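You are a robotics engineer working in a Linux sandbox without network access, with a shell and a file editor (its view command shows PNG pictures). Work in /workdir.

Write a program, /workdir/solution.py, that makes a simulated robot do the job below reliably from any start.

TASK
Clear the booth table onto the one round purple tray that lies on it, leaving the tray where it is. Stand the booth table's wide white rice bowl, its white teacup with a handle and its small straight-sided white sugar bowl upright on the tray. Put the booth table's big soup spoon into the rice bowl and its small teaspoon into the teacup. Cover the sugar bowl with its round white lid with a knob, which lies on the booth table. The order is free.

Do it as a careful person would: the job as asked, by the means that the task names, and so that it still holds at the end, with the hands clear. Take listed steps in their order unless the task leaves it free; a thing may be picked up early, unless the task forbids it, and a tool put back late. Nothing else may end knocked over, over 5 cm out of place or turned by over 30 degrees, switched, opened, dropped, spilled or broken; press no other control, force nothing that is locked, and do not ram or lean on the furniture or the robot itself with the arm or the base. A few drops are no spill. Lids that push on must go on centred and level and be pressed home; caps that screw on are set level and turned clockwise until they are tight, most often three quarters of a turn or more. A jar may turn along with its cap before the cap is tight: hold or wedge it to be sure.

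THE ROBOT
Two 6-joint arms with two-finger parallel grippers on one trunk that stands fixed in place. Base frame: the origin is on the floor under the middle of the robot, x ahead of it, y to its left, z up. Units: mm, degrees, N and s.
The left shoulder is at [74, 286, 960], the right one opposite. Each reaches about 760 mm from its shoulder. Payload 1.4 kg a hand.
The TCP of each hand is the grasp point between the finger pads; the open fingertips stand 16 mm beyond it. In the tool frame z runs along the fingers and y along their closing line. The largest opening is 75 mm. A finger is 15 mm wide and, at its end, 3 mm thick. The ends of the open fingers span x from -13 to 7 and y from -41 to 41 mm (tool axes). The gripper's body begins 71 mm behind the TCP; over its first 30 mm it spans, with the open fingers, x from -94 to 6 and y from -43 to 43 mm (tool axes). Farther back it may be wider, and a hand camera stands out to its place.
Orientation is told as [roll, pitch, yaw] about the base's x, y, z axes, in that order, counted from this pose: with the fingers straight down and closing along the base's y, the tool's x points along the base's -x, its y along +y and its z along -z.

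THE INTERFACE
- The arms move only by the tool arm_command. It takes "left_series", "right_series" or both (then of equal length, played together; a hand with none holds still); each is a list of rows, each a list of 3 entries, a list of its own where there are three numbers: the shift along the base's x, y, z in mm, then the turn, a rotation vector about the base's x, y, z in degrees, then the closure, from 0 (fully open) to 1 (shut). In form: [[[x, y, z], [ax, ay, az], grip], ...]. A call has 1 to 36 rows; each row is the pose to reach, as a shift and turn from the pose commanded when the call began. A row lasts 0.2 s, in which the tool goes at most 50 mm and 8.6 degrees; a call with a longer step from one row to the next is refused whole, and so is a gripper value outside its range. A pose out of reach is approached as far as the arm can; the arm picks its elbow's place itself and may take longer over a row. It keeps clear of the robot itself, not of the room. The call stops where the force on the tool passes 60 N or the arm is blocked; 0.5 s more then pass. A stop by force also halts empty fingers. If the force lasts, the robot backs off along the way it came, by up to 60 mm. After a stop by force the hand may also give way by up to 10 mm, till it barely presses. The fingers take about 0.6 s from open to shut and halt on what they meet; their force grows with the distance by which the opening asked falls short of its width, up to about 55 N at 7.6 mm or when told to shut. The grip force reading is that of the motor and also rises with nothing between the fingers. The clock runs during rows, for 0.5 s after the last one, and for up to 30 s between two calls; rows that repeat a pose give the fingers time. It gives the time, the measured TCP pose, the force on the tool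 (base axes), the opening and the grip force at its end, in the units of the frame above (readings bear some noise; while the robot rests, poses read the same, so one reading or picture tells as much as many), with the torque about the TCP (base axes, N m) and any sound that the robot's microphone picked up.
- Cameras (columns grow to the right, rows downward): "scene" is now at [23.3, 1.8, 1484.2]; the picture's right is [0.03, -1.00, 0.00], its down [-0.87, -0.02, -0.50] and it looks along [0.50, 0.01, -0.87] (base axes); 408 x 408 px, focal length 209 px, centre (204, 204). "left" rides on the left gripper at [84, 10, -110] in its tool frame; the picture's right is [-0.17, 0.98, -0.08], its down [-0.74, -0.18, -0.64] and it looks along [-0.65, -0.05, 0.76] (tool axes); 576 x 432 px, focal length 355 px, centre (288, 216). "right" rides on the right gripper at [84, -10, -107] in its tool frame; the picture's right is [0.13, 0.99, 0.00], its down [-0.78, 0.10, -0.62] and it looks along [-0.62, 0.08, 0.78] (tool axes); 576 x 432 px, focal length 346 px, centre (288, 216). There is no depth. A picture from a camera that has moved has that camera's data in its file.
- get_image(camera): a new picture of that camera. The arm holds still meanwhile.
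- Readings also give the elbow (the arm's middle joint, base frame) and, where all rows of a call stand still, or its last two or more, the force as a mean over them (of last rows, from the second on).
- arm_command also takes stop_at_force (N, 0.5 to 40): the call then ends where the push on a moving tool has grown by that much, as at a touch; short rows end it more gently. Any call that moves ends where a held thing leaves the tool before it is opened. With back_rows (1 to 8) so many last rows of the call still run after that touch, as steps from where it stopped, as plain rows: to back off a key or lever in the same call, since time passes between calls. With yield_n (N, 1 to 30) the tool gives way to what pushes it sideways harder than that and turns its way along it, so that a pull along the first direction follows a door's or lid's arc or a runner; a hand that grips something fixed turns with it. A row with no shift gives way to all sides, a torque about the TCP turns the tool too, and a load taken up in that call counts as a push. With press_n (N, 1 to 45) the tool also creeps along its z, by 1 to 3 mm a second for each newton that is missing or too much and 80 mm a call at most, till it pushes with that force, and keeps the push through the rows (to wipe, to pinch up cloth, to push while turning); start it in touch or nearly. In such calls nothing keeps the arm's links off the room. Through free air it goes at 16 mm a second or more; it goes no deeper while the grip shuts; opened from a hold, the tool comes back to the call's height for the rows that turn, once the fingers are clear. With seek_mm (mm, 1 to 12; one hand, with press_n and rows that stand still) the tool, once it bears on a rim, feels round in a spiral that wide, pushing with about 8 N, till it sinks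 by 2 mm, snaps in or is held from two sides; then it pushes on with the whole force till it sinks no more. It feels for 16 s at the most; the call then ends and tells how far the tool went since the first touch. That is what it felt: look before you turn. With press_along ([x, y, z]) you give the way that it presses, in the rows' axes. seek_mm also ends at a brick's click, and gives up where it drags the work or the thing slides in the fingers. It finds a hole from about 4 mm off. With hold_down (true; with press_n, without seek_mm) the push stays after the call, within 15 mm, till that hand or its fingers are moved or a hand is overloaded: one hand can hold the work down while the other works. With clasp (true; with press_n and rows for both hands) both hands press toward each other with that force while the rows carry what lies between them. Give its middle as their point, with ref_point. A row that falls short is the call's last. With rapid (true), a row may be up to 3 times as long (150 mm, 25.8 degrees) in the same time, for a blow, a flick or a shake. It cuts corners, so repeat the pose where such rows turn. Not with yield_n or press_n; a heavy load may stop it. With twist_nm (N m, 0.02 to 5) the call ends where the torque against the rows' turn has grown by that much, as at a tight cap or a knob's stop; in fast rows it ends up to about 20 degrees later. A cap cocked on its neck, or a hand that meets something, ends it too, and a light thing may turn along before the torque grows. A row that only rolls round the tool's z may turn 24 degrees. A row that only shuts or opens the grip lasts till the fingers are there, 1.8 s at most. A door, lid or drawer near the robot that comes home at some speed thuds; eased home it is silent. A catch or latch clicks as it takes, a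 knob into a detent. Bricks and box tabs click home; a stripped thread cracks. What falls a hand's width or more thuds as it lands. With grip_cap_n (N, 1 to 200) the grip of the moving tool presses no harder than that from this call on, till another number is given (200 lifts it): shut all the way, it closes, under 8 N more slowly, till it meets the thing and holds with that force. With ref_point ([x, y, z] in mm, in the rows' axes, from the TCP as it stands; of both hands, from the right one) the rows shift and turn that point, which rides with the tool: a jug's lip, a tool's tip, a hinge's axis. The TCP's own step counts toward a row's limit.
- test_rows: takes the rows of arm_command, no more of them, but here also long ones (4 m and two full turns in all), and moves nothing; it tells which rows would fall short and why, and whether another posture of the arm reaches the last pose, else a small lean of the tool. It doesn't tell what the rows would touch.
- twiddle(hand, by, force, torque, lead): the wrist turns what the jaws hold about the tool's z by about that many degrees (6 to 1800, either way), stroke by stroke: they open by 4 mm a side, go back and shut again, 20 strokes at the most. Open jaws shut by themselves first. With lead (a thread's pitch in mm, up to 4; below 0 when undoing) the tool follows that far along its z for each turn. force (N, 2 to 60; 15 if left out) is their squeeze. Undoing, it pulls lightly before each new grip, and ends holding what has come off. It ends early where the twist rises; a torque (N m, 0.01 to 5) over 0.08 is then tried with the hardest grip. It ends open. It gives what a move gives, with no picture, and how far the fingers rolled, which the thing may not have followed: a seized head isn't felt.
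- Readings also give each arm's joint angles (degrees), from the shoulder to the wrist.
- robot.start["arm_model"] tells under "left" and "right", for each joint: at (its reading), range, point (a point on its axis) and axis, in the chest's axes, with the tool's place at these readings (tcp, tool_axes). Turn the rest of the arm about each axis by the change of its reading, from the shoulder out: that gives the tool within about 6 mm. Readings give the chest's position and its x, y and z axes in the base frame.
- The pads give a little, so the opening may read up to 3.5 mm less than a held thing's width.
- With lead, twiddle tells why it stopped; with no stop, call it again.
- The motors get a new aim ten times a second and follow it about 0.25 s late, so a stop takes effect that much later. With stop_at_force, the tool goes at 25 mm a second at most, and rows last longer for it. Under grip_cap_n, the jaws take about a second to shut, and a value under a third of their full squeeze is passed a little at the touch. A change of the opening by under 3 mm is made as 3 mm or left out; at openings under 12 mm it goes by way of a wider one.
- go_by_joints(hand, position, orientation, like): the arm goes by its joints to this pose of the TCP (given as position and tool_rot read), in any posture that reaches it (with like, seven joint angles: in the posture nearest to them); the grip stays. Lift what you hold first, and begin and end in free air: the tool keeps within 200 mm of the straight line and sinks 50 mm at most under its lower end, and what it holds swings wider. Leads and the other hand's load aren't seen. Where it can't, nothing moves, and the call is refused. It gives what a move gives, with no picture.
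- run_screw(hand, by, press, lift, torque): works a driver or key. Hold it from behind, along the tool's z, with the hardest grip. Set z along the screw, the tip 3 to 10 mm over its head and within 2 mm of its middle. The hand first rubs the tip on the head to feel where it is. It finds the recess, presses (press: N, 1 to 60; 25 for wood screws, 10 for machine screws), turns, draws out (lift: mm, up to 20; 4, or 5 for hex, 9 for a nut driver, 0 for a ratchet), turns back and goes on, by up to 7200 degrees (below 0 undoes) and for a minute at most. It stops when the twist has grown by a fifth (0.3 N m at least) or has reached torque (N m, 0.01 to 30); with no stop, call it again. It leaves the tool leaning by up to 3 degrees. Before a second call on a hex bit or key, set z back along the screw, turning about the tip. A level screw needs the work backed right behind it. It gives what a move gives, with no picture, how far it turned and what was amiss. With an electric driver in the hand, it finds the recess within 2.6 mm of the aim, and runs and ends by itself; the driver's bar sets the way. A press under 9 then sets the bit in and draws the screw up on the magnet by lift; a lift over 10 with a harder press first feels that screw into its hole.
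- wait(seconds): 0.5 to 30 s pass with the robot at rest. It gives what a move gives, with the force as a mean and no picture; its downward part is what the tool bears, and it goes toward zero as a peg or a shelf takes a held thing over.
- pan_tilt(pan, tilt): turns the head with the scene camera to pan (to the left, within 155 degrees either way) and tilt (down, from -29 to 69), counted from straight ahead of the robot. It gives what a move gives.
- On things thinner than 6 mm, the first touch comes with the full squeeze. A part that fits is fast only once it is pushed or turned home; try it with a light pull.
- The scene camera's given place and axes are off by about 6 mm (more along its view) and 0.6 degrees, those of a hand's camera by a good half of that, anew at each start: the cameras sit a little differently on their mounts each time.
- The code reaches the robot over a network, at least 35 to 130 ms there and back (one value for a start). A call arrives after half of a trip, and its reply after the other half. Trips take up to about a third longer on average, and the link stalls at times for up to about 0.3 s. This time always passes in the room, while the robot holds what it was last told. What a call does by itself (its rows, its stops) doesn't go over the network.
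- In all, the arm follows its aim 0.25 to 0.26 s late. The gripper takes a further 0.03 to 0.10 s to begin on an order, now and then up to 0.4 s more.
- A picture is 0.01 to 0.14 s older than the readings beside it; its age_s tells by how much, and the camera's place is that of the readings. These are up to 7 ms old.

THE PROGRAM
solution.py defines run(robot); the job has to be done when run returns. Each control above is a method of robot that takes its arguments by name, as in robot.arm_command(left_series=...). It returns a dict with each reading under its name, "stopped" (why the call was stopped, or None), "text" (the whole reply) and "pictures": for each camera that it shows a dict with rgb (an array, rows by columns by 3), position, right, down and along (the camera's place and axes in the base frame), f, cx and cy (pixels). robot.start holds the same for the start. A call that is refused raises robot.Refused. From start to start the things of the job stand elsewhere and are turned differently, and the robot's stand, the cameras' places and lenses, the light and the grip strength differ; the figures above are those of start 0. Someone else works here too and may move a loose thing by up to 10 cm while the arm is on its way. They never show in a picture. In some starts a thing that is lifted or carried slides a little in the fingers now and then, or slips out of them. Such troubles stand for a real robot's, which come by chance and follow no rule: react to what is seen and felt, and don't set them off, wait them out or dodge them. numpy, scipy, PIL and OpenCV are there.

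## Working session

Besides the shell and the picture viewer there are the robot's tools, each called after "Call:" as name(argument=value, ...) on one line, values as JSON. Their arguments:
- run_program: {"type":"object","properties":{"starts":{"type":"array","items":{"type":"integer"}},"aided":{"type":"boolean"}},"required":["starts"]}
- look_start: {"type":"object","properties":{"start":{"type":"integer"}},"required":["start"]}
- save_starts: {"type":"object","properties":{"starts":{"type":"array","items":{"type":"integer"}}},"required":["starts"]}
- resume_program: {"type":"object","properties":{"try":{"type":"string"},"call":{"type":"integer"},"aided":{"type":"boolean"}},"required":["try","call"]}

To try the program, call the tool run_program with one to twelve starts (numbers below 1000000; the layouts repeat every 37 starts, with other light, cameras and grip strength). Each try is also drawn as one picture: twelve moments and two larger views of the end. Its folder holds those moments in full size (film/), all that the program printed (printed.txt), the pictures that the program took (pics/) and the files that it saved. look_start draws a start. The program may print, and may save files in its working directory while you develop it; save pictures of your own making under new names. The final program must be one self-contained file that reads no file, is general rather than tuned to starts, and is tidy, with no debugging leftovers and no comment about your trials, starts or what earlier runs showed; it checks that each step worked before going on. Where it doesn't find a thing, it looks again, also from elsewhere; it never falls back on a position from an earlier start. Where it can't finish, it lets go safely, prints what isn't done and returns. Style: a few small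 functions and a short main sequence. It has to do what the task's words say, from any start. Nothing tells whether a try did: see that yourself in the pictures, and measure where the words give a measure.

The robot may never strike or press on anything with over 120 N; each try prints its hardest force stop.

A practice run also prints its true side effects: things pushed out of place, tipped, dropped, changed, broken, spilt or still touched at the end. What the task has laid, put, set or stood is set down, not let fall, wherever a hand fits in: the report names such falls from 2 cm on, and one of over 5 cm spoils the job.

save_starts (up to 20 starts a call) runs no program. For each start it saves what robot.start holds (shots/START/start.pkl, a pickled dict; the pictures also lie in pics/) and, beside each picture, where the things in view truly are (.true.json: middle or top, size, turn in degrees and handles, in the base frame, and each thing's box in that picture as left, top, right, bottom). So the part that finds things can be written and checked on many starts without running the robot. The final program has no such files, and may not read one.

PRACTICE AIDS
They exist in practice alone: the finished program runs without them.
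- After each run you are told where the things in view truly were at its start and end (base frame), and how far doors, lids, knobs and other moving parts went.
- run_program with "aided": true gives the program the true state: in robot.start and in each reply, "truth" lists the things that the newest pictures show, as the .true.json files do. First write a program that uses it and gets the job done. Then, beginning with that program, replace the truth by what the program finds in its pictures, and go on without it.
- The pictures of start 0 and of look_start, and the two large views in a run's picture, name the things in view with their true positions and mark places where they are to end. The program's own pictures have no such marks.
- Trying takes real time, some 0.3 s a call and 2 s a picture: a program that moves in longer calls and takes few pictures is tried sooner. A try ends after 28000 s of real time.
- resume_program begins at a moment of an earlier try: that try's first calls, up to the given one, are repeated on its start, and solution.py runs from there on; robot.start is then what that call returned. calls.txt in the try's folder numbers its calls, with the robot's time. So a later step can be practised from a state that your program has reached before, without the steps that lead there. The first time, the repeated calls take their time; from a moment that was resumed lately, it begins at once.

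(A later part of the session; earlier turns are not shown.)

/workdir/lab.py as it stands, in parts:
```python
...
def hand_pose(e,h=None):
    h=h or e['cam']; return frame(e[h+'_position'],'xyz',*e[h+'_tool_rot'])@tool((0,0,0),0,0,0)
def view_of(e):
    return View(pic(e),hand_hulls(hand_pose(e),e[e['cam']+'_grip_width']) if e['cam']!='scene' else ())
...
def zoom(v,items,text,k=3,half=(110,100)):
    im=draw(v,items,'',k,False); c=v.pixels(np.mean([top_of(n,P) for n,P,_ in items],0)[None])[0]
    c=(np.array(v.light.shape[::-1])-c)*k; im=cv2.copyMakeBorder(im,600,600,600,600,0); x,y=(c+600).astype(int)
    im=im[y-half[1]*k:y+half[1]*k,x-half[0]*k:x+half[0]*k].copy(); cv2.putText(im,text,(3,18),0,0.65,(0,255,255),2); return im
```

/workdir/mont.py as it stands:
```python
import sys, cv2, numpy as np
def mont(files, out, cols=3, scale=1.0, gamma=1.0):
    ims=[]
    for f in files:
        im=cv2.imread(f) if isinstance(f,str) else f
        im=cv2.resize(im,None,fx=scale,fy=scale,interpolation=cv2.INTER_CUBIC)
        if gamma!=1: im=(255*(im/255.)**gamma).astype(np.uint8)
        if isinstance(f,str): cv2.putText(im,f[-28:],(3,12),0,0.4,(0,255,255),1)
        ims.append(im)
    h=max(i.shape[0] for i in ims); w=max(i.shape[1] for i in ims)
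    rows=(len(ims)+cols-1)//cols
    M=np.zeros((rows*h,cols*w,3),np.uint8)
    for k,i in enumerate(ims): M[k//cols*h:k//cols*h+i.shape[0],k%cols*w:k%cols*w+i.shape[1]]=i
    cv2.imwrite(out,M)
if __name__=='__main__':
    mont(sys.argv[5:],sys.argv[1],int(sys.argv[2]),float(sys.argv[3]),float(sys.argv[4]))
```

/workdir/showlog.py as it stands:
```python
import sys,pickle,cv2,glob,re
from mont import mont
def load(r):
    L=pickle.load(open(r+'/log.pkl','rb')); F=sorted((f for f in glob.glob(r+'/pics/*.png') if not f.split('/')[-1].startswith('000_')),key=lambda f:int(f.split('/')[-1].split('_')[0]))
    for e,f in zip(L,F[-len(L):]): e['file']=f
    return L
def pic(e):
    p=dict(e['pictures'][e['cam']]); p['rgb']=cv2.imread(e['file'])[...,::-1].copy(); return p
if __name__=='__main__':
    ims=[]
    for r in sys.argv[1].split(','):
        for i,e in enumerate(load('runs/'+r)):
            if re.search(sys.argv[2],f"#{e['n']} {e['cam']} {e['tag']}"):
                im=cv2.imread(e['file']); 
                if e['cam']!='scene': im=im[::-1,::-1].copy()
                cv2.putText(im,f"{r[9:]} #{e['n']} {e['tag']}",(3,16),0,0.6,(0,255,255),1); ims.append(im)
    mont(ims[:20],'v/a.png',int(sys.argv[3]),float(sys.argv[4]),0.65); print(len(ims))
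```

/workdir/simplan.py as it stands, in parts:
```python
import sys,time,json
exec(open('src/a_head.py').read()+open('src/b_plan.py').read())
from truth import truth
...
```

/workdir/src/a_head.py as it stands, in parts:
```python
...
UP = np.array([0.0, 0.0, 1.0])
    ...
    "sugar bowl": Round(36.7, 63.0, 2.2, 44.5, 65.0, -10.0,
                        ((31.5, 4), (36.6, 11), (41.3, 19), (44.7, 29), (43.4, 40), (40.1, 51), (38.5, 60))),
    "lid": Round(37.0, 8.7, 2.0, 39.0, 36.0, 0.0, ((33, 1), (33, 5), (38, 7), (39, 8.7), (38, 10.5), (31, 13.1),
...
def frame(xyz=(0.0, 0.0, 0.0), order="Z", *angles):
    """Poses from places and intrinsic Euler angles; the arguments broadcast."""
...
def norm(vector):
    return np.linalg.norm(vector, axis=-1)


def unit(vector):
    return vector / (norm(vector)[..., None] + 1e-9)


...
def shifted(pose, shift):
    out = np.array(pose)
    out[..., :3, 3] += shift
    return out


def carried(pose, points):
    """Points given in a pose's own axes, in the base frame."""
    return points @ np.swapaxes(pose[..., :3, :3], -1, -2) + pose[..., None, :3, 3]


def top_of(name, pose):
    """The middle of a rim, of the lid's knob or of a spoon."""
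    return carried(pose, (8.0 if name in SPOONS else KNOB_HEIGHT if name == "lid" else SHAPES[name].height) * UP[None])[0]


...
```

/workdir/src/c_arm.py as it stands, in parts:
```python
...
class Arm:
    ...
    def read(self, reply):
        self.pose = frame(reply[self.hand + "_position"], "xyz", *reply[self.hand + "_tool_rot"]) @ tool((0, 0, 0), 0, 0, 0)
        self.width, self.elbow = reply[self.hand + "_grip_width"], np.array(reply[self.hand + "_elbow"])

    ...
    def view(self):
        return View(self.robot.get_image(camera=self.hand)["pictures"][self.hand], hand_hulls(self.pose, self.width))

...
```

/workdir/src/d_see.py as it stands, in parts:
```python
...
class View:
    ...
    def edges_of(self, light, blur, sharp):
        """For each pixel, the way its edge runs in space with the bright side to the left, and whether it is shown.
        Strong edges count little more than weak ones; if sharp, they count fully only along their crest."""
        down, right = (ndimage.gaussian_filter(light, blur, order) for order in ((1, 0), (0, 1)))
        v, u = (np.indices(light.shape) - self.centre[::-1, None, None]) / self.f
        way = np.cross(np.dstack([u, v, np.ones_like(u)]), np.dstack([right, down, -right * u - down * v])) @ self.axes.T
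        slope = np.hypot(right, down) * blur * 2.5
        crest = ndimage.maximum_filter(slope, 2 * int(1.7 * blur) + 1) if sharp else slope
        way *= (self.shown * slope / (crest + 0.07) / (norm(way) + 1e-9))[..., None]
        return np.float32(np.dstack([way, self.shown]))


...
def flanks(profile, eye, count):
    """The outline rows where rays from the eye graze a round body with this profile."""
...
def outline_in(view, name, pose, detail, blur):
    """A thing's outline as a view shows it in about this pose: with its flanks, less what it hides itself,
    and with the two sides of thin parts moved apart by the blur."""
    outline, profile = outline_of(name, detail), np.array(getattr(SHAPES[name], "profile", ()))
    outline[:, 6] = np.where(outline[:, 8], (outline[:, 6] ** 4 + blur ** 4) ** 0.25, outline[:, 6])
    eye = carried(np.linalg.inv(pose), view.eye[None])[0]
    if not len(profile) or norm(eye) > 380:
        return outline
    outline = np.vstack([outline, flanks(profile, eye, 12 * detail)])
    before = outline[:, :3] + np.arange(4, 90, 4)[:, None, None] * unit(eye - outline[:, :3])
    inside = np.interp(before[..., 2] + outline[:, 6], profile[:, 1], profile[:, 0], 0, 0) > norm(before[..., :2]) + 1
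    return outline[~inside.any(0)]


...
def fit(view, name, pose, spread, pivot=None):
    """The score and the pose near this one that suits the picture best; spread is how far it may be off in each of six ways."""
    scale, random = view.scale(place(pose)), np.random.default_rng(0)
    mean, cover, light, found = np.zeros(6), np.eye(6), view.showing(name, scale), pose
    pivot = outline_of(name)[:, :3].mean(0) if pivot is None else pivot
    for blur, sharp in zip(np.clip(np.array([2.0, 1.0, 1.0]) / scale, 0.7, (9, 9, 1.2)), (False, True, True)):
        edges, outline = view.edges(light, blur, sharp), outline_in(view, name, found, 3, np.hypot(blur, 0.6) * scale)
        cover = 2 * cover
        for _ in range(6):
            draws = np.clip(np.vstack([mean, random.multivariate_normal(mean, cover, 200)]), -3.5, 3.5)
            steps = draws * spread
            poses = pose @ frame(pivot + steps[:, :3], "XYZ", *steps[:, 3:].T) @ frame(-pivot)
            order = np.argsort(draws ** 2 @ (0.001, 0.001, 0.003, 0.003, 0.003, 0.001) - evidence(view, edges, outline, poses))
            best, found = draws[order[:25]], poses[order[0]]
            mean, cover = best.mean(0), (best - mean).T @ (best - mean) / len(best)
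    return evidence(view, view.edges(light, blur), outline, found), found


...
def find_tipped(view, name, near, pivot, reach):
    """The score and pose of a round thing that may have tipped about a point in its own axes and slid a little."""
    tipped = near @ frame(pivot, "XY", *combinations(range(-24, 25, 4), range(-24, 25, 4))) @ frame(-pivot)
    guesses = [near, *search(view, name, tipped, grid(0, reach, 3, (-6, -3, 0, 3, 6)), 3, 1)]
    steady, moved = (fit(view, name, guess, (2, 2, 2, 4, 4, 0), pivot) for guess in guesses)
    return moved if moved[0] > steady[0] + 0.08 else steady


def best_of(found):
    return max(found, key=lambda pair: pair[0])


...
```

View /workdir/v/b.png

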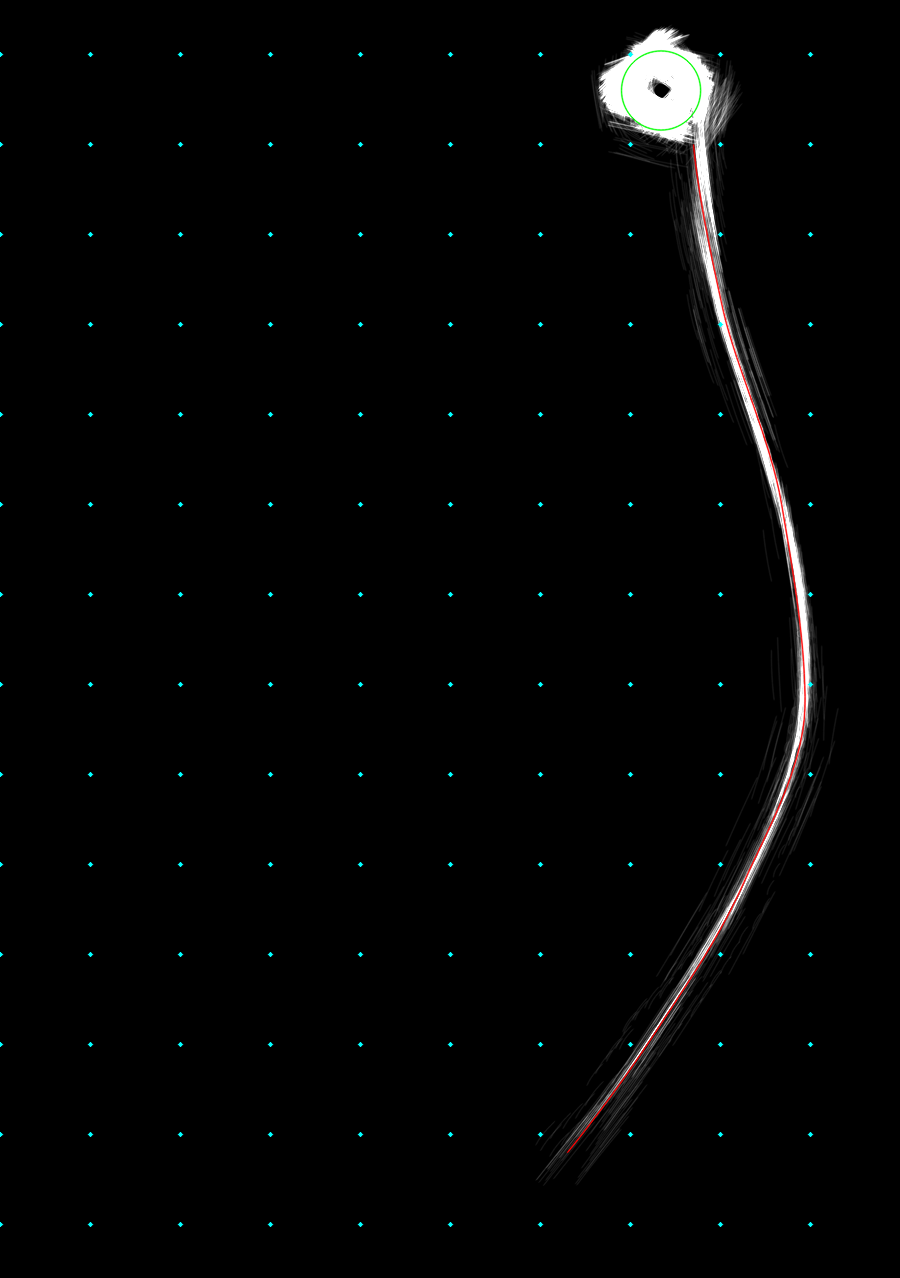

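View /workdir/v/a.png

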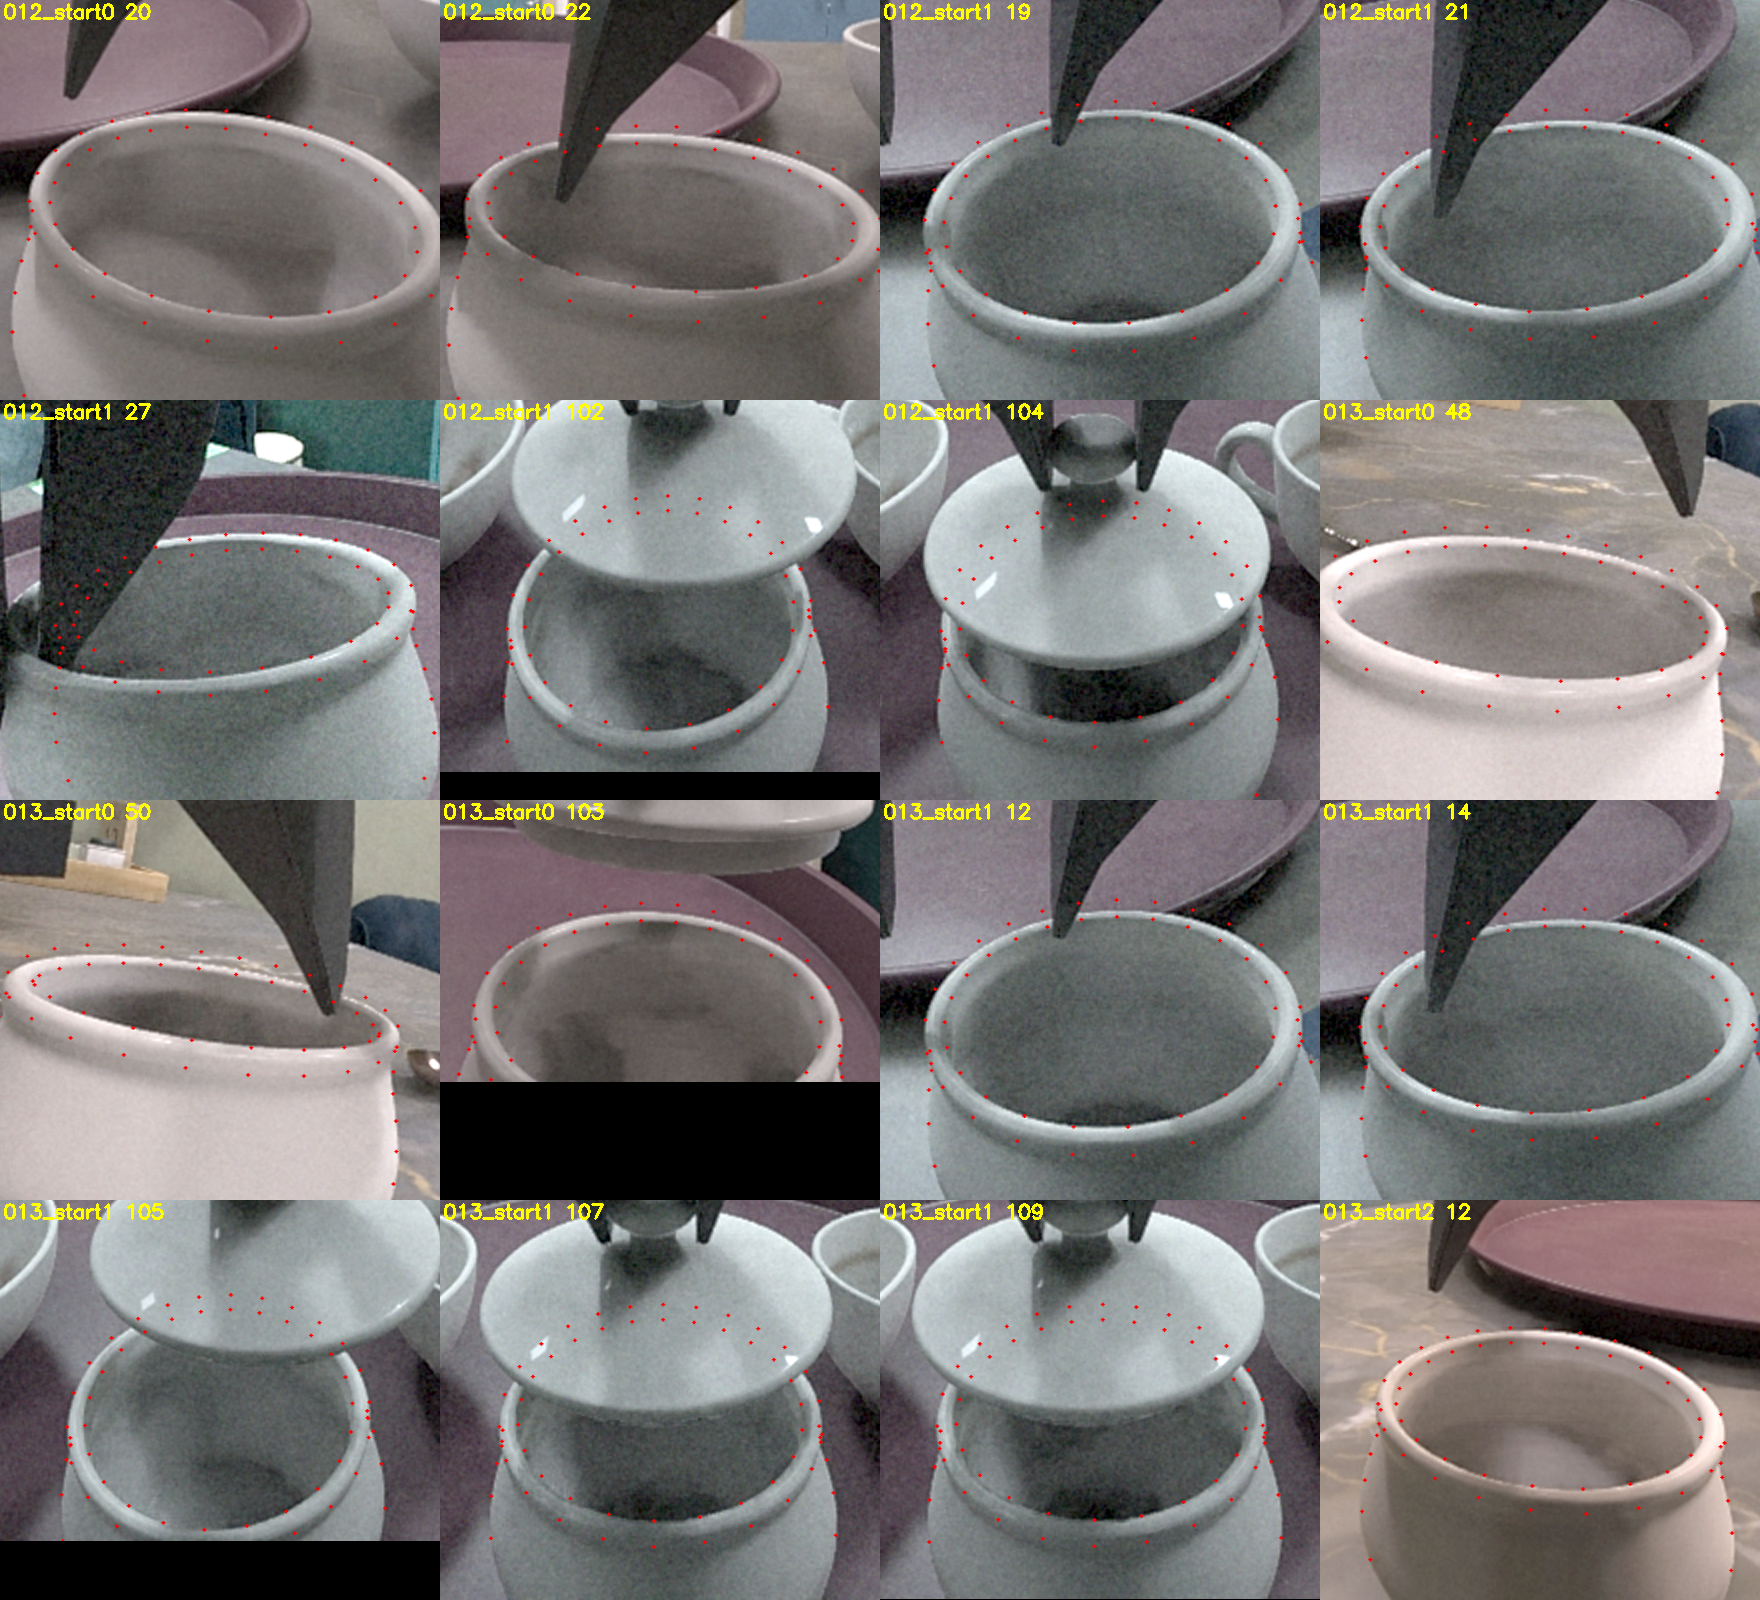

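```bash
cd /workdir && python3 - <<'EOF'
s=open('src/d_see.py').read()
s=s.replace('''    before = outline[:, :3] + np.arange(4, 90, 4)[:, None, None] * unit(eye - outline[:, :3])
    inside = np.interp(before[..., 2] + outline[:, 6], profile[:, 1], profile[:, 0], 0, 0) > norm(before[..., :2]) + 1
    return outline[~inside.any(0)]
''','''    rays = unit(outline[:, :3] - eye)
    before = outline[:, :3] - np.arange(4, 90, 4)[:, None, None] * rays
    inside = np.interp(before[..., 2] + outline[:, 6], profile[:, 1], profile[:, 0], 0, 0) > norm(before[..., :2]) + 1
    on_wall = outline[:, 8] * unit(np.cross(rays, outline[:, 3:6]))[:, 2] < -0.35
    return outline[~inside.any(0) & ~on_wall]
''')
open('src/d_see.py','w').write(s)
s=open('src/a_head.py').read()
s=s.replace("(43.4, 40), (40.1, 51), (38.5, 60))","(43.4, 40), (40.1, 51), (38.8, 58), (38.9, 63))")
open('src/a_head.py','w').write(s)
EOF
python3 t_cal2.py "sugar bowl" 2>/dev/null; python3 -c "
import cv2; a=cv2.imread('v/b.png'); cv2.imwrite('v/b.png',cv2.resize(a[:400,500:],None,fx=2,fy=2))"
```

```text
sugar bowl 26
012_start0 20 0.67 el 45 res 0.20 201
012_start0 22 0.67 el 40 res 0.30 219
012_start1 19 0.69 el 49 res 0.30 213
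012_start1 21 0.68 el 46 res 0.30 207
012_start1 27 0.52 el 44 res 0.20 126
012_start1 102 0.59 el 56 res 0.30 165
012_start1 104 0.57 el 52 res 0.30 141
013_start0 48 0.69 el 38 res 0.10 194
013_start0 50 0.65 el 30 res 0.40 228
013_start0 103 0.67 el 42 res 0.20 143
013_start1 12 0.66 el 50 res 0.20 208
013_start1 14 0.66 el 47 res 0.20 201
013_start1 105 0.66 el 55 res 0.30 175
013_start1 107 0.60 el 49 res 0.20 152
013_start1 109 0.62 el 49 res 0.20 154
013_start2 12 0.71 el 45 res 0.30 216
013_start2 14 0.67 el 39 res 0.20 213
013_start2 19 0.45 el 34 res 0.30 88
013_start2 165 0.71 el 46 res 0.20 204
013_start2 215 0.71 el 43 res 0.20 206
013_start3 12 0.71 el 39 res 0.20 196
013_start3 14 0.61 el 34 res 0.20 208
013_start3 19 0.52 el 29 res 0.30 105
013_start3 89 0.74 el 43 res 0.20 164
013_start3 91 0.61 el 36 res 0.20 165
013_start3 93 0.61 el 35 res 0.20 165
```

View /workdir/v/a.png

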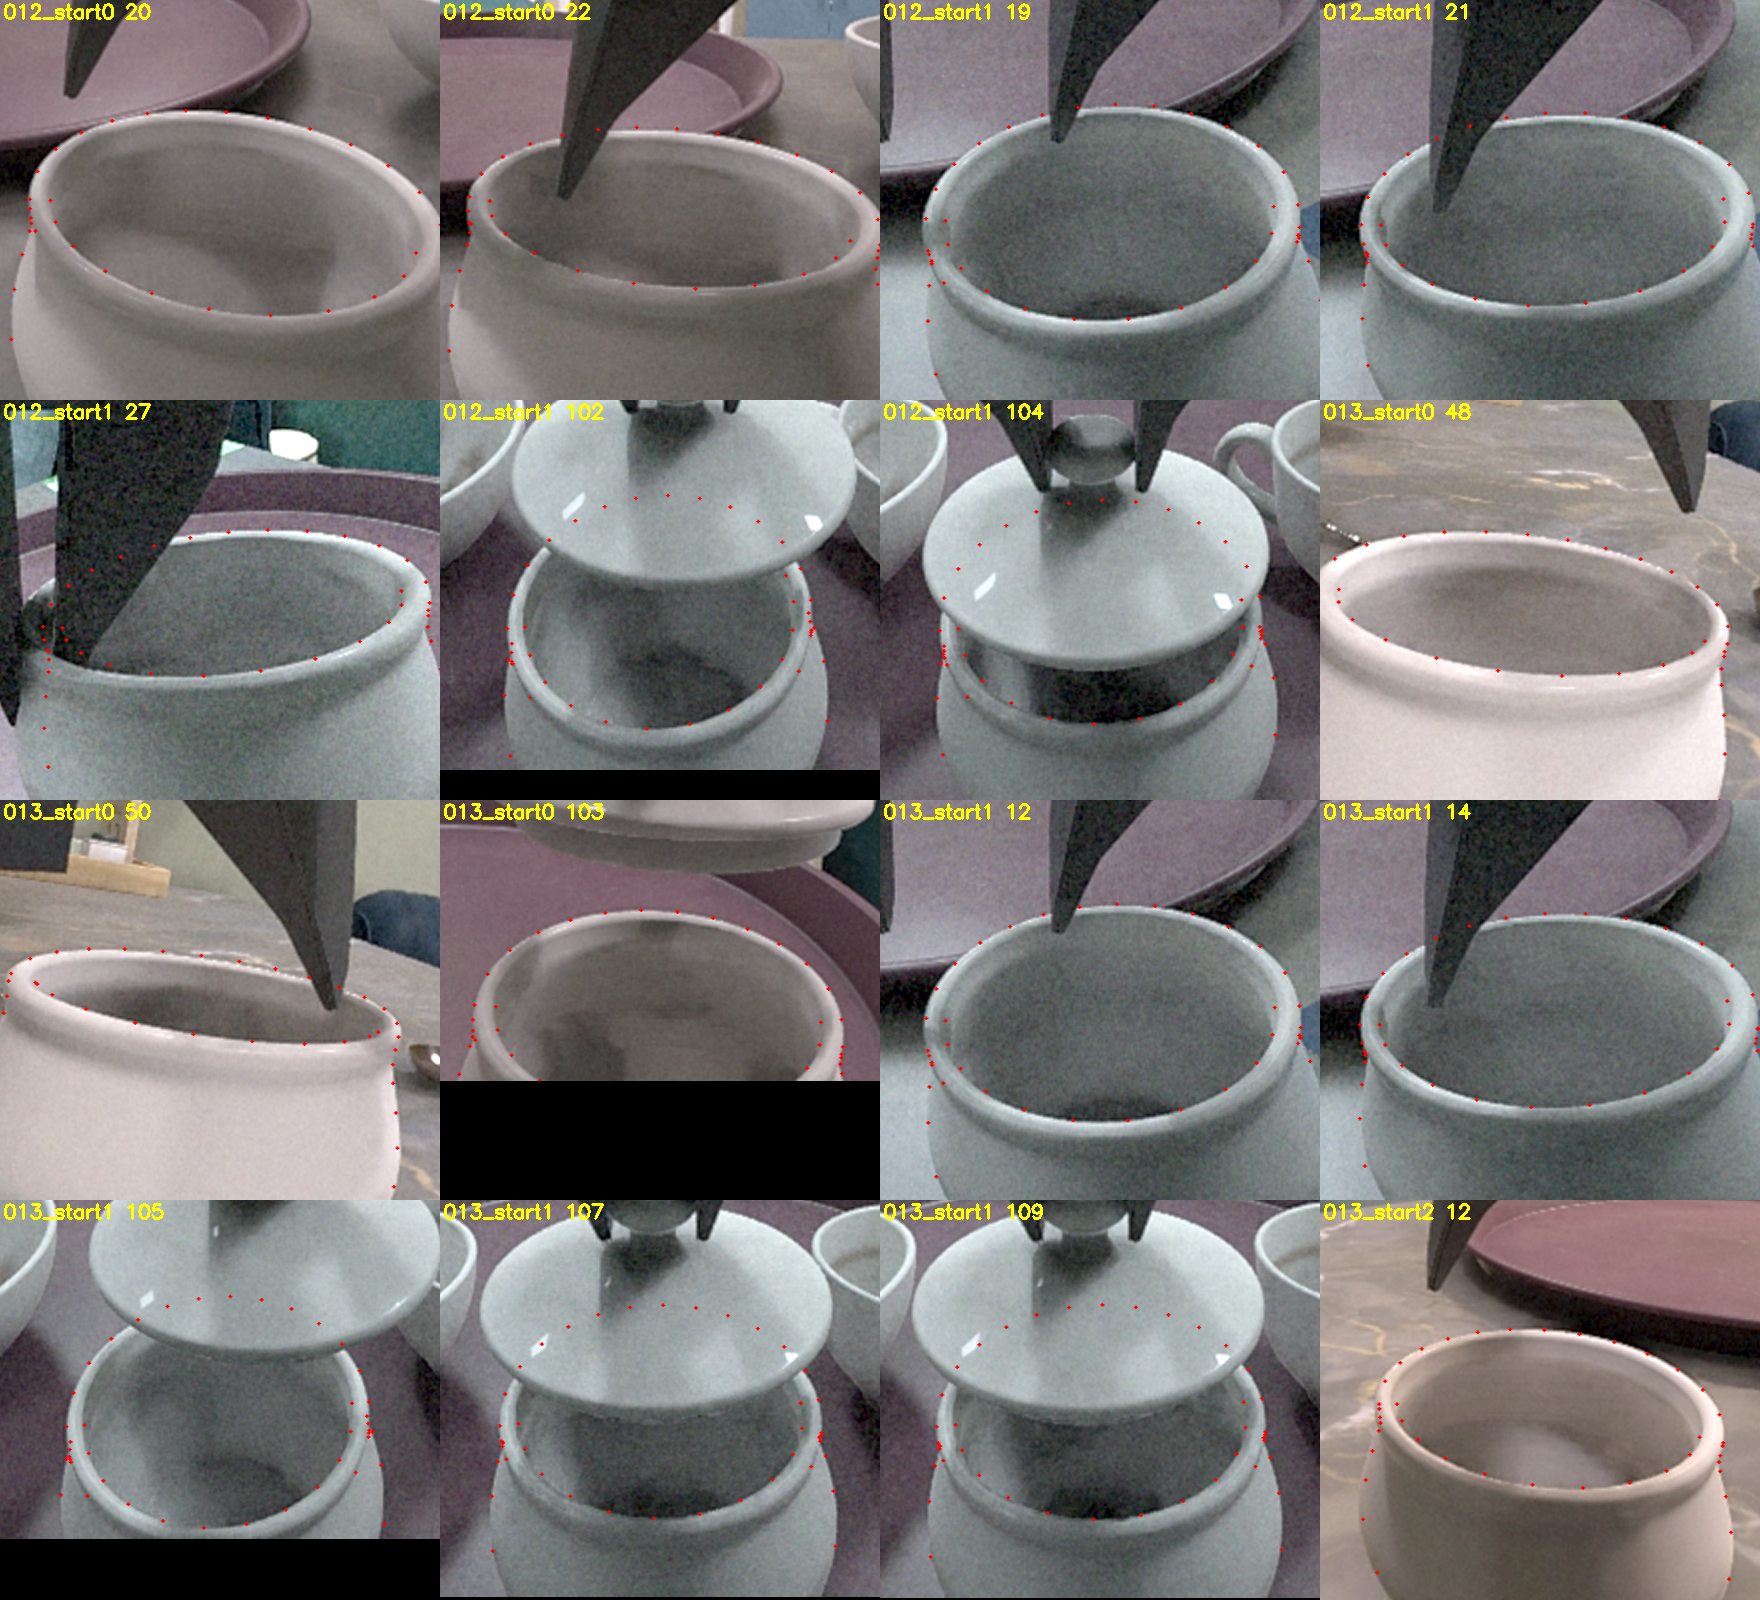

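```bash
cd /workdir && python3 t_lid.py '013_*' 0,2,3,5,7,9; cat t_round.py | head -30
```

```text
013_start0 103 lid 0.59 [15.1 -1.4 23.5] bowl 0.67 [ 699.7 -172.4  829.5] [-0.8 -3.3] rel [ 0.9 -1.1 89.5] true [-2. -2. 91.]
013_start0 105 lid 0.56 [15.4 -1.4 24.7] bowl 0.57 [ 699.7 -174.2  831. ] [ 0.1 -5.2] rel [-8.7 -0.8 65.4] true [-12.  -2.  67.]
013_start0 107 lid 0.56 [14.8 -1.7 25.4] bowl 0.54 [ 698.8 -174.1  830.9] [-0.3 -6.4] rel [-9.8 -4.6 63.6] true [-16.  -5.  65.]
013_start0 114 SEATED 0.68 0.25 [-3.2 -7.  71.1] tilt 3.7 high 7.0 true [-14.  -6.  50.] 0
013_start0 114 SEATED 0.68 0.25 [-10.2  -8.3  69.1] tilt 3.8 high 5.1 true [-14.  -6.  50.] 0
013_start1 105 lid 0.66 [10.6 -1.5 28.1] bowl 0.66 [ 619.5 -180.1  825.5] [ 0.8 -1.6] rel [  3.5 -12.2  93.8] true [  3. -12.  97.]
013_start1 107 lid 0.71 [10.4 -0.6 27.9] bowl 0.60 [ 619.4 -179.5  827.2] [ 1.6 -3.3] rel [-1.  -0.  73.5] true [-3. -1. 76.]
013_start1 109 lid 0.71 [10.2 -1.5 28.9] bowl 0.62 [ 619.  -182.7  825.5] [ 1.5 -2.4] rel [ 1.2  2.1 70.7] true [-1.  1. 73.]
013_start1 116 SEATED 0.75 0.41 [ 2.1  0.6 64.8] tilt 2.5 high -0.0 true [-1.  0. 44.] 0
013_start1 116 SEATED 0.75 0.41 [ 9.1 -1.9 65.2] tilt 2.7 high 0.4 true [-1.  0. 44.] 0
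013_start2 165 lid 0.51 [ 5.9  3.8 29.8] bowl 0.71 [ 641.4 -133.2  825.9] [ 3.7 -0.8] rel [ 2.9  1.9 84.9] true [-4. -1. 89.]
013_start2 167 lid 0.66 [ 6.2  2.  26.2] bowl 0.63 [ 641.3 -134.6  828.3] [ 3.9 -4.9] rel [-7.1 -4.2 59.6] true [-14.  -6.  61.]
013_start2 169 lid 0.67 [ 7.4  2.1 25.4] bowl 0.55 [ 640.8 -136.4  827.1] [ 4.  -5.8] rel [-5.9 -2.9 54. ] true [-12.  -4.  54.]
013_start2 215 lid 0.48 [ 9.3 -0.7 26.8] bowl 0.72 [ 638.  -136.9  826.9] [3. 1.] rel [ 2.2 -2.  86.6] true [-7. -8. 90.]
013_start2 217 lid 0.49 [20.8  5.4  1.8] bowl 0.60 [ 640.8 -141.1  828.6] [5.2 0.3] rel [-25.  -11.5  69.3] true [-11.  -5.  63.]
013_start3 89 lid 0.62 [13.3 -1.3 23.6] bowl 0.74 [626.1 -11.7 839.5] [ 2.4 -2. ] rel [ 6.5  2.8 95.5] true [ 3.  2. 97.]
013_start3 91 lid 0.49 [12.6 -1.7 24.7] bowl 0.62 [627.9 -14.6 840.7] [ 3.4 -2.3] rel [-7.  -0.3 70.8] true [-11.  -2.  72.]
013_start3 93 lid 0.53 [11.8 -1.2 26. ] bowl 0.61 [627.7 -14.6 840.3] [ 3.4 -2.7] rel [-4.  -0.9 68.3] true [-9. -3. 70.]
013_start3 100 SEATED 0.71 0.43 [-0.6 -0.3 65.7] tilt 3.1 high 1.2 true [ 1.  0. 44.] 0
013_start3 100 SEATED 0.71 0.43 [ 3.4  1.8 66. ] tilt 3.0 high 1.4 true [ 1.  0. 44.] 0
from lab import *
ims=[]; rng=np.random.default_rng(0); A={}
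for r in sorted(glob.glob('runs/'+sys.argv[1])):
    for e in load(r):
        for n,P,s,w in e['found']:
            if re.search(sys.argv[2],n) and e['cam']!='scene' and w=='observe':
                v=view_of(e); T=true_pose(n,e['T'][n],0); d=v.eye-top_of(n,T); far=norm(d)>230
                if apart(P,T)>45: continue
                t=time.time(); N=frame(place(P)+rng.normal(0,5,3)); sc,Q=find(v,n,N,60 if far else 27)
                err=top_of(n,Q)-top_of(n,T); A.setdefault((n,far),[]).append(err@unit(d))
                print(r[9:],e['n'],n,'%.2f -> %.2f'%(s,sc),'d %.0f el %.0f'%(norm(d),np.degrees(np.arcsin(unit(d)[2]))),top_of(n,P)-top_of(n,T),'->',err,'tilt',tilt_between(np.eye(4),Q)[:2],'%.1fs'%(time.time()-t))
                if not far: ims.append((sc,draw(v,[(n,Q,(0,255,0))],f"{r[14:]} {e['n']} {sc:.2f}")))
for k,a in A.items(): print(k,len(a),'toward eye %.1f +- %.1f'%(np.mean(a),np.std(a)))
mont([i for s,i in sorted(ims,key=lambda a:a[0])[:12]],sys.argv[3],4,0.8)
```

```bash
cd /workdir && python3 t_lid.py '013_*' 0,3,8,9,11,15 >/dev/null
```

```text
(no output)
```

View /workdir/v/a.png

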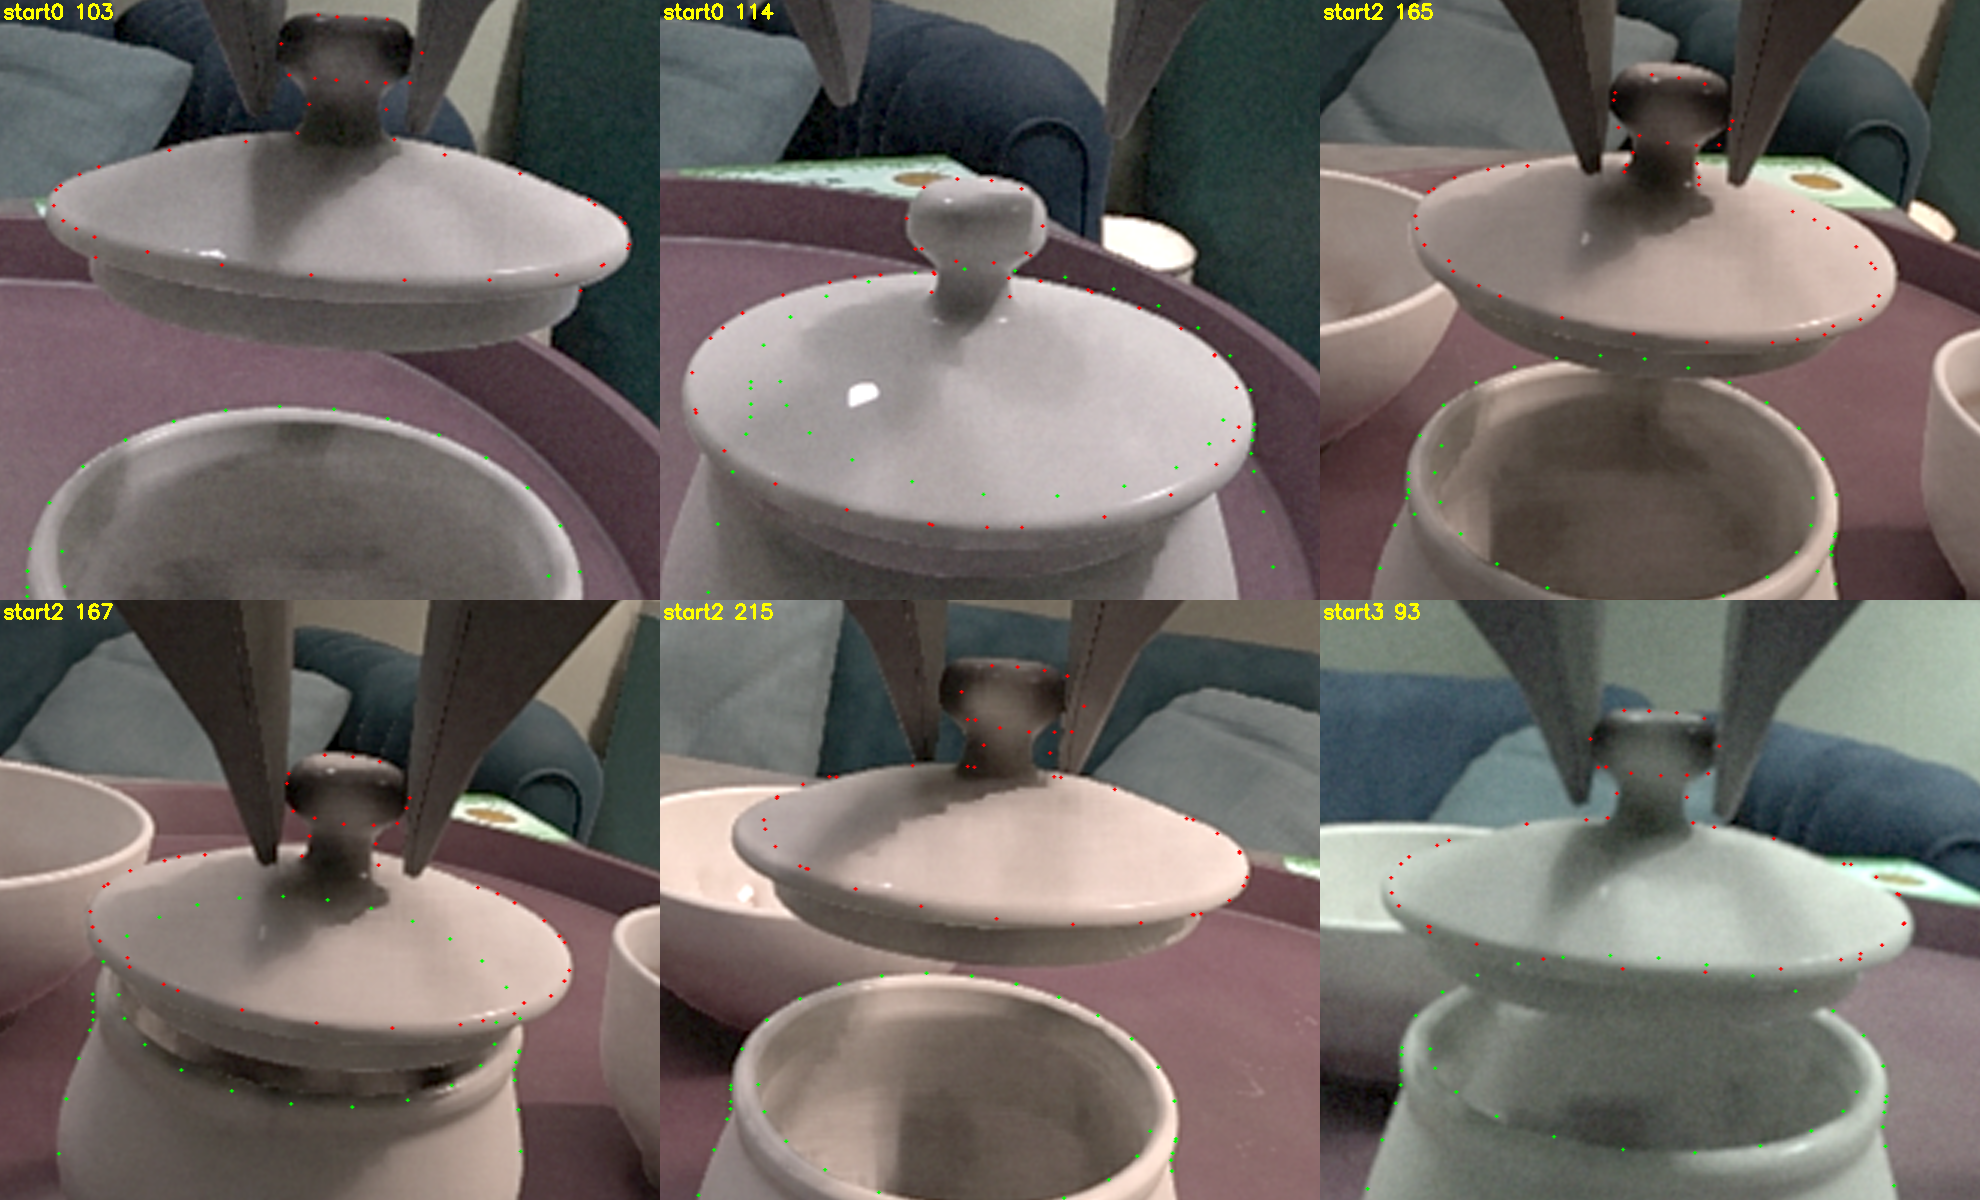

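```bash
cd /workdir && cat > t_lid2.py <<'EOF'
import sys
V=sys.argv[1]
import lab
from lab import *
s=open('src/d_see.py').read()
if 'u' in V: s=s.replace("    outline = np.vstack([outline, flanks(profile","    outline[:,7]*=name!='lid'\n    outline = np.vstack([outline, flanks(profile")
if 'd' in V: s=s.replace("on_wall = outline[:, 8] *","on_wall = np.maximum(outline[:, 8],0.45*(outline[:,6]>0)) *")
if 'l' in V: s=s.replace("(crest + 0.07)","(crest + (0.2 if sharp else 0.07))")
if 'f' in V: s=s.replace("eye, 12 * detail","eye, 2*len(profile) * detail")
if 'c' in V: s=s.replace("cover = 2 * cover","cover = 2 * cover+0.03*np.eye(6)")
if 'r' in V: s=s.replace("steps = draws * spread\n","steps = draws * spread\n            steps[:,:3]+=1.0*np.outer(steps[:,:3]@ray,ray)\n").replace("    for blur, sharp in zip","    ray=unit(carried(np.linalg.inv(pose), view.eye[None])[0]-pivot)\n    for blur, sharp in zip")
exec(s,lab.__dict__); from lab import *
rng=np.random.default_rng(0); G={}; ims=[]
for r in sorted(glob.glob('runs/01[23]_*')):
    k=0; last=-99
    for e in load(r):
        for n,P,sc,w in e['found']:
            if n=='lid' and w=='held':
                k+=e['n']-last>12; last=e['n']; G.setdefault((r[5:],k),[]).append((e,P))
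tot=[]
for key,L in G.items():
    H=np.linalg.inv(hand_pose(L[-1][0]))@L[-1][1]; out=[]; S=[]
    for e,P in L:
        v=view_of(e); T=hand_pose(e)
        for _ in range(2):
            N=T@H@frame(31*UP+rng.normal(0,2,3),'XY',*rng.normal(0,3,2))@frame(-31*UP)
            sc,Q=find_tipped(v,'lid',N,31*UP,6); c=carried(Q,8.7*UP[None])[0]; out.append(norm(c-v.eye)); S.append(sc)
        ims.append(zoom(v,[('lid',Q,(0,0,255))],'%s %d'%(key[0],e['n']),2,(110,60)))
    print(key,np.array(out),(np.array(S)*100).astype(int)); tot+=list(out-np.median(out))
print(V,'rms %.2f'%np.sqrt(np.mean(np.square(tot))))
mont(ims[-20:],'v/l_%s.png'%V,4)
EOF
(python3 t_lid2.py x > /tmp/x & python3 t_lid2.py ulf > /tmp/y; wait; cat /tmp/x /tmp/y); (python3 t_lid2.py udlfr > /tmp/x & python3 t_lid2.py ulfr > /tmp/y; wait; cat /tmp/x /tmp/y)
```

```text
('012_start0', 1) [164.4 165.6 166.5 165.7 165.9 164.6] [63 66 67 65 65 59]
('012_start1', 1) [154.1 154.6 154.7 154.2 154.2 153.9 154.  154.3] [65 65 64 65 71 71 71 70]
('013_start0', 1) [148.9 147.6 147.3 148.5 151.6 148.9] [59 59 57 60 57 60]
('013_start1', 1) [152.9 153.  152.1 152.6 153.3 152.3] [70 70 71 71 70 71]
('013_start2', 1) [159.1 159.1 154.6 156.1 154.1 154.5 159.9 159.4] [50 49 66 65 67 67 52 53]
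('013_start2', 2) [146.  156.6 144.5 143.1 147.3 147.3] [53 53 48 46 63 63]
('013_start3', 1) [150.9 150.7 151.7 151.6 151.  155.5] [62 62 49 49 51 49]
x rms 2.08
('012_start0', 1) [165.  165.4 166.3 166.1 165.5 164.9] [55 58 57 57 53 52]
('012_start1', 1) [153.4 154.1 152.8 154.6 153.6 153.8 153.8 154.3] [57 57 51 54 62 62 62 62]
('013_start0', 1) [149.1 147.7 147.8 149.5 151.4 148.5] [50 50 55 53 51 53]
('013_start1', 1) [151.7 152.6 152.2 152.7 152.4 152.3] [58 61 61 63 62 63]
('013_start2', 1) [155.2 154.7 159.3 157.8 158.7 159.1 159.2 155.9] [53 53 49 50 51 50 47 59]
('013_start2', 2) [144.6 144.5 146.5 145.5 147.  147.6] [56 56 49 49 56 57]
('013_start3', 1) [150.7 150.3 159.  148.6 152.1 150.7] [57 57 37 44 46 44]
ulf rms 1.67
('012_start0', 1) [164.9 165.6 166.6 166.5 165.2 166.5] [55 58 58 58 54 53]
('012_start1', 1) [154.2 153.9 154.4 154.8 153.5 153.1 154.1 153.8] [59 58 56 56 63 63 64 63]
('013_start0', 1) [147.8 146.2 145.8 146.4 146.9 146.9] [49 54 55 55 56 53]
('013_start1', 1) [153.3 152.5 152.7 152.5 152.5 152.5] [63 62 64 64 64 64]
('013_start2', 1) [154.9 158.3 159.8 157.1 158.3 158.  155.9 156.1] [54 50 49 46 51 50 57 60]
('013_start2', 2) [144.6 144.7 157.7 169.8 146.7 147.3] [57 58 46 43 56 57]
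('013_start3', 1) [150.1 150.1 148.9 140.  149.  148.8] [57 57 46 34 48 48]
udlfr rms 4.06
('012_start0', 1) [164.9 165.6 166.6 166.5 165.2 166.5] [55 58 58 58 54 53]
('012_start1', 1) [153.1 154.1 154.8 154.8 154.  151.9 153.9 154.2] [55 57 54 54 62 54 62 62]
('013_start0', 1) [147.6 147.5 145.7 146.9 146.7 147.5] [50 50 52 54 54 54]
('013_start1', 1) [151.8 152.7 153.1 152.5 152.8 152.3] [60 61 62 63 62 62]
('013_start2', 1) [158.9 154.6 158.  158.4 159.8 157.2 160.7 161.3] [51 51 50 50 50 51 47 46]
('013_start2', 2) [144.8 144.7 157.3 145.  146.9 146.6] [56 57 48 50 56 57]
('013_start3', 1) [150.3 150.3 151.2 150.8 149.5 161.5] [56 57 44 41 43 41]
ulfr rms 2.57
```

```bash
cd /workdir && python3 - <<'EOF'
s=open('t_lid2.py').read()
s=s.replace("exec(s,lab","""if 'm' in V: s=s.replace("    return moved if moved[0] > steady[0] + 0.08 else steady","    b=moved if moved[0] > steady[0] + 0.08 else steady\\n    return best_of([b]+[fit(view,name,shifted(b[1],k*unit(view.eye-top_of(name,b[1]))),(1,1,1,2,2,0)) for k in (-3,2,5)])")
if 'b' in V: s=s.replace("np.array([2.0, 1.0, 1.0]) / scale","np.array([min(2.0,0.6*spread[0]), min(1,0.4*spread[0]), 1.0]) / scale").replace("(False, True, True)","(spread[0]>2, True, True)")
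exec(s,lab""")
open('t_lid2.py','w').write(s)
EOF
for p in "m ulfm" "lfmb ulfmb" "lfb udlfmb"; do set -- $p; (python3 t_lid2.py $1 > /tmp/x & python3 t_lid2.py $2 > /tmp/y; wait; tail -6 /tmp/x; tail -6 /tmp/y); done
```

```text
('013_start0', 1) [147.1 147.6 147.1 146.6 146.6 147.1] [59 59 57 62 60 61]
('013_start1', 1) [152.9 153.  152.1 152.6 152.3 152.3] [70 70 71 71 71 71]
('013_start2', 1) [159.1 157.6 154.6 155.1 154.2 154.  156.9 159.4] [50 50 66 66 67 67 57 53]
('013_start2', 2) [146.5 156.6 144.5 142.1 147.2 147.6] [54 53 48 47 64 64]
('013_start3', 1) [150.9 150.7 151.7 151.6 150.7 151.7] [62 62 49 49 51 50]
m rms 1.91
('013_start0', 1) [146.7 147.6 147.8 149.1 149.  148.8] [51 51 55 57 57 55]
('013_start1', 1) [151.3 152.6 152.2 152.7 151.3 152.3] [61 61 62 63 62 63]
('013_start2', 1) [155.2 154.7 156.7 157.1 158.7 157.5 156.1 155.6] [53 53 51 51 51 52 49 59]
('013_start2', 2) [144.8 144.5 145.8 144.8 146.1 147.5] [56 56 50 51 58 58]
('013_start3', 1) [151.  150.3 150.4 148.6 152.  152.2] [57 57 46 44 47 46]
ulfm rms 0.91
('013_start0', 1) [149.3 149.2 148.5 149.3 147.2 146.9] [55 55 61 61 58 58]
('013_start1', 1) [152.6 151.5 152.6 152.6 151.4 152.1] [67 67 68 69 68 69]
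('013_start2', 1) [155.  154.9 154.5 156.3 154.2 154.2 155.8 155.6] [57 57 62 61 63 63 64 64]
('013_start2', 2) [146.8 146.3 144.  146.1 146.6 146.6] [50 50 48 48 61 61]
('013_start3', 1) [150.9 150.9 152.4 152.8 152.7 152.9] [62 61 48 48 50 50]
lfmb rms 0.79
('013_start0', 1) [150.7 149.  148.6 148.9 147.  147.1] [48 52 57 57 54 54]
('013_start1', 1) [152.6 151.6 152.5 152.6 152.  152. ] [61 61 63 63 63 63]
('013_start2', 1) [155.  154.9 155.  154.1 154.4 154.2 155.7 155.7] [54 54 55 56 57 57 59 59]
('013_start2', 2) [144.6 144.6 143.9 144.7 146.6 146.6] [57 57 51 51 58 57]
('013_start3', 1) [151.  150.9 149.2 147.8 148.3 148.7] [58 57 46 44 47 47]
ulfmb rms 0.91
('013_start0', 1) [149.  147.8 147.6 148.6 151.4 148.8] [53 53 57 55 55 57]
('013_start1', 1) [152.6 152.6 152.8 152.8 152.5 152.3] [67 67 68 68 68 68]
('013_start2', 1) [159.2 160.1 154.5 156.3 154.2 154.2 155.3 156.2] [49 47 62 61 63 63 64 63]
('013_start2', 2) [146.1 146.  145.3 145.2 146.7 147.1] [50 50 45 45 60 60]
('013_start3', 1) [150.6 150.6 151.4 152.1 151.5 151.9] [61 61 46 48 49 49]
lfb rms 1.13
('013_start0', 1) [159.2 146.4 146.7 146.8 146.8 147.3] [47 55 59 57 56 57]
('013_start1', 1) [151.6 151.5 151.7 152.7 152.4 152.2] [63 63 64 64 65 65]
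('013_start2', 1) [154.8 155.1 156.5 154.3 154.6 154.  155.5 155.5] [54 54 51 53 56 58 60 60]
('013_start2', 2) [144.7 144.4 144.3 144.  146.2 147.3] [57 58 52 52 56 57]
('013_start3', 1) [150.3 150.6 149.1 148.3 148.1 151.8] [58 58 46 42 48 43]
udlfmb rms 2.00
```

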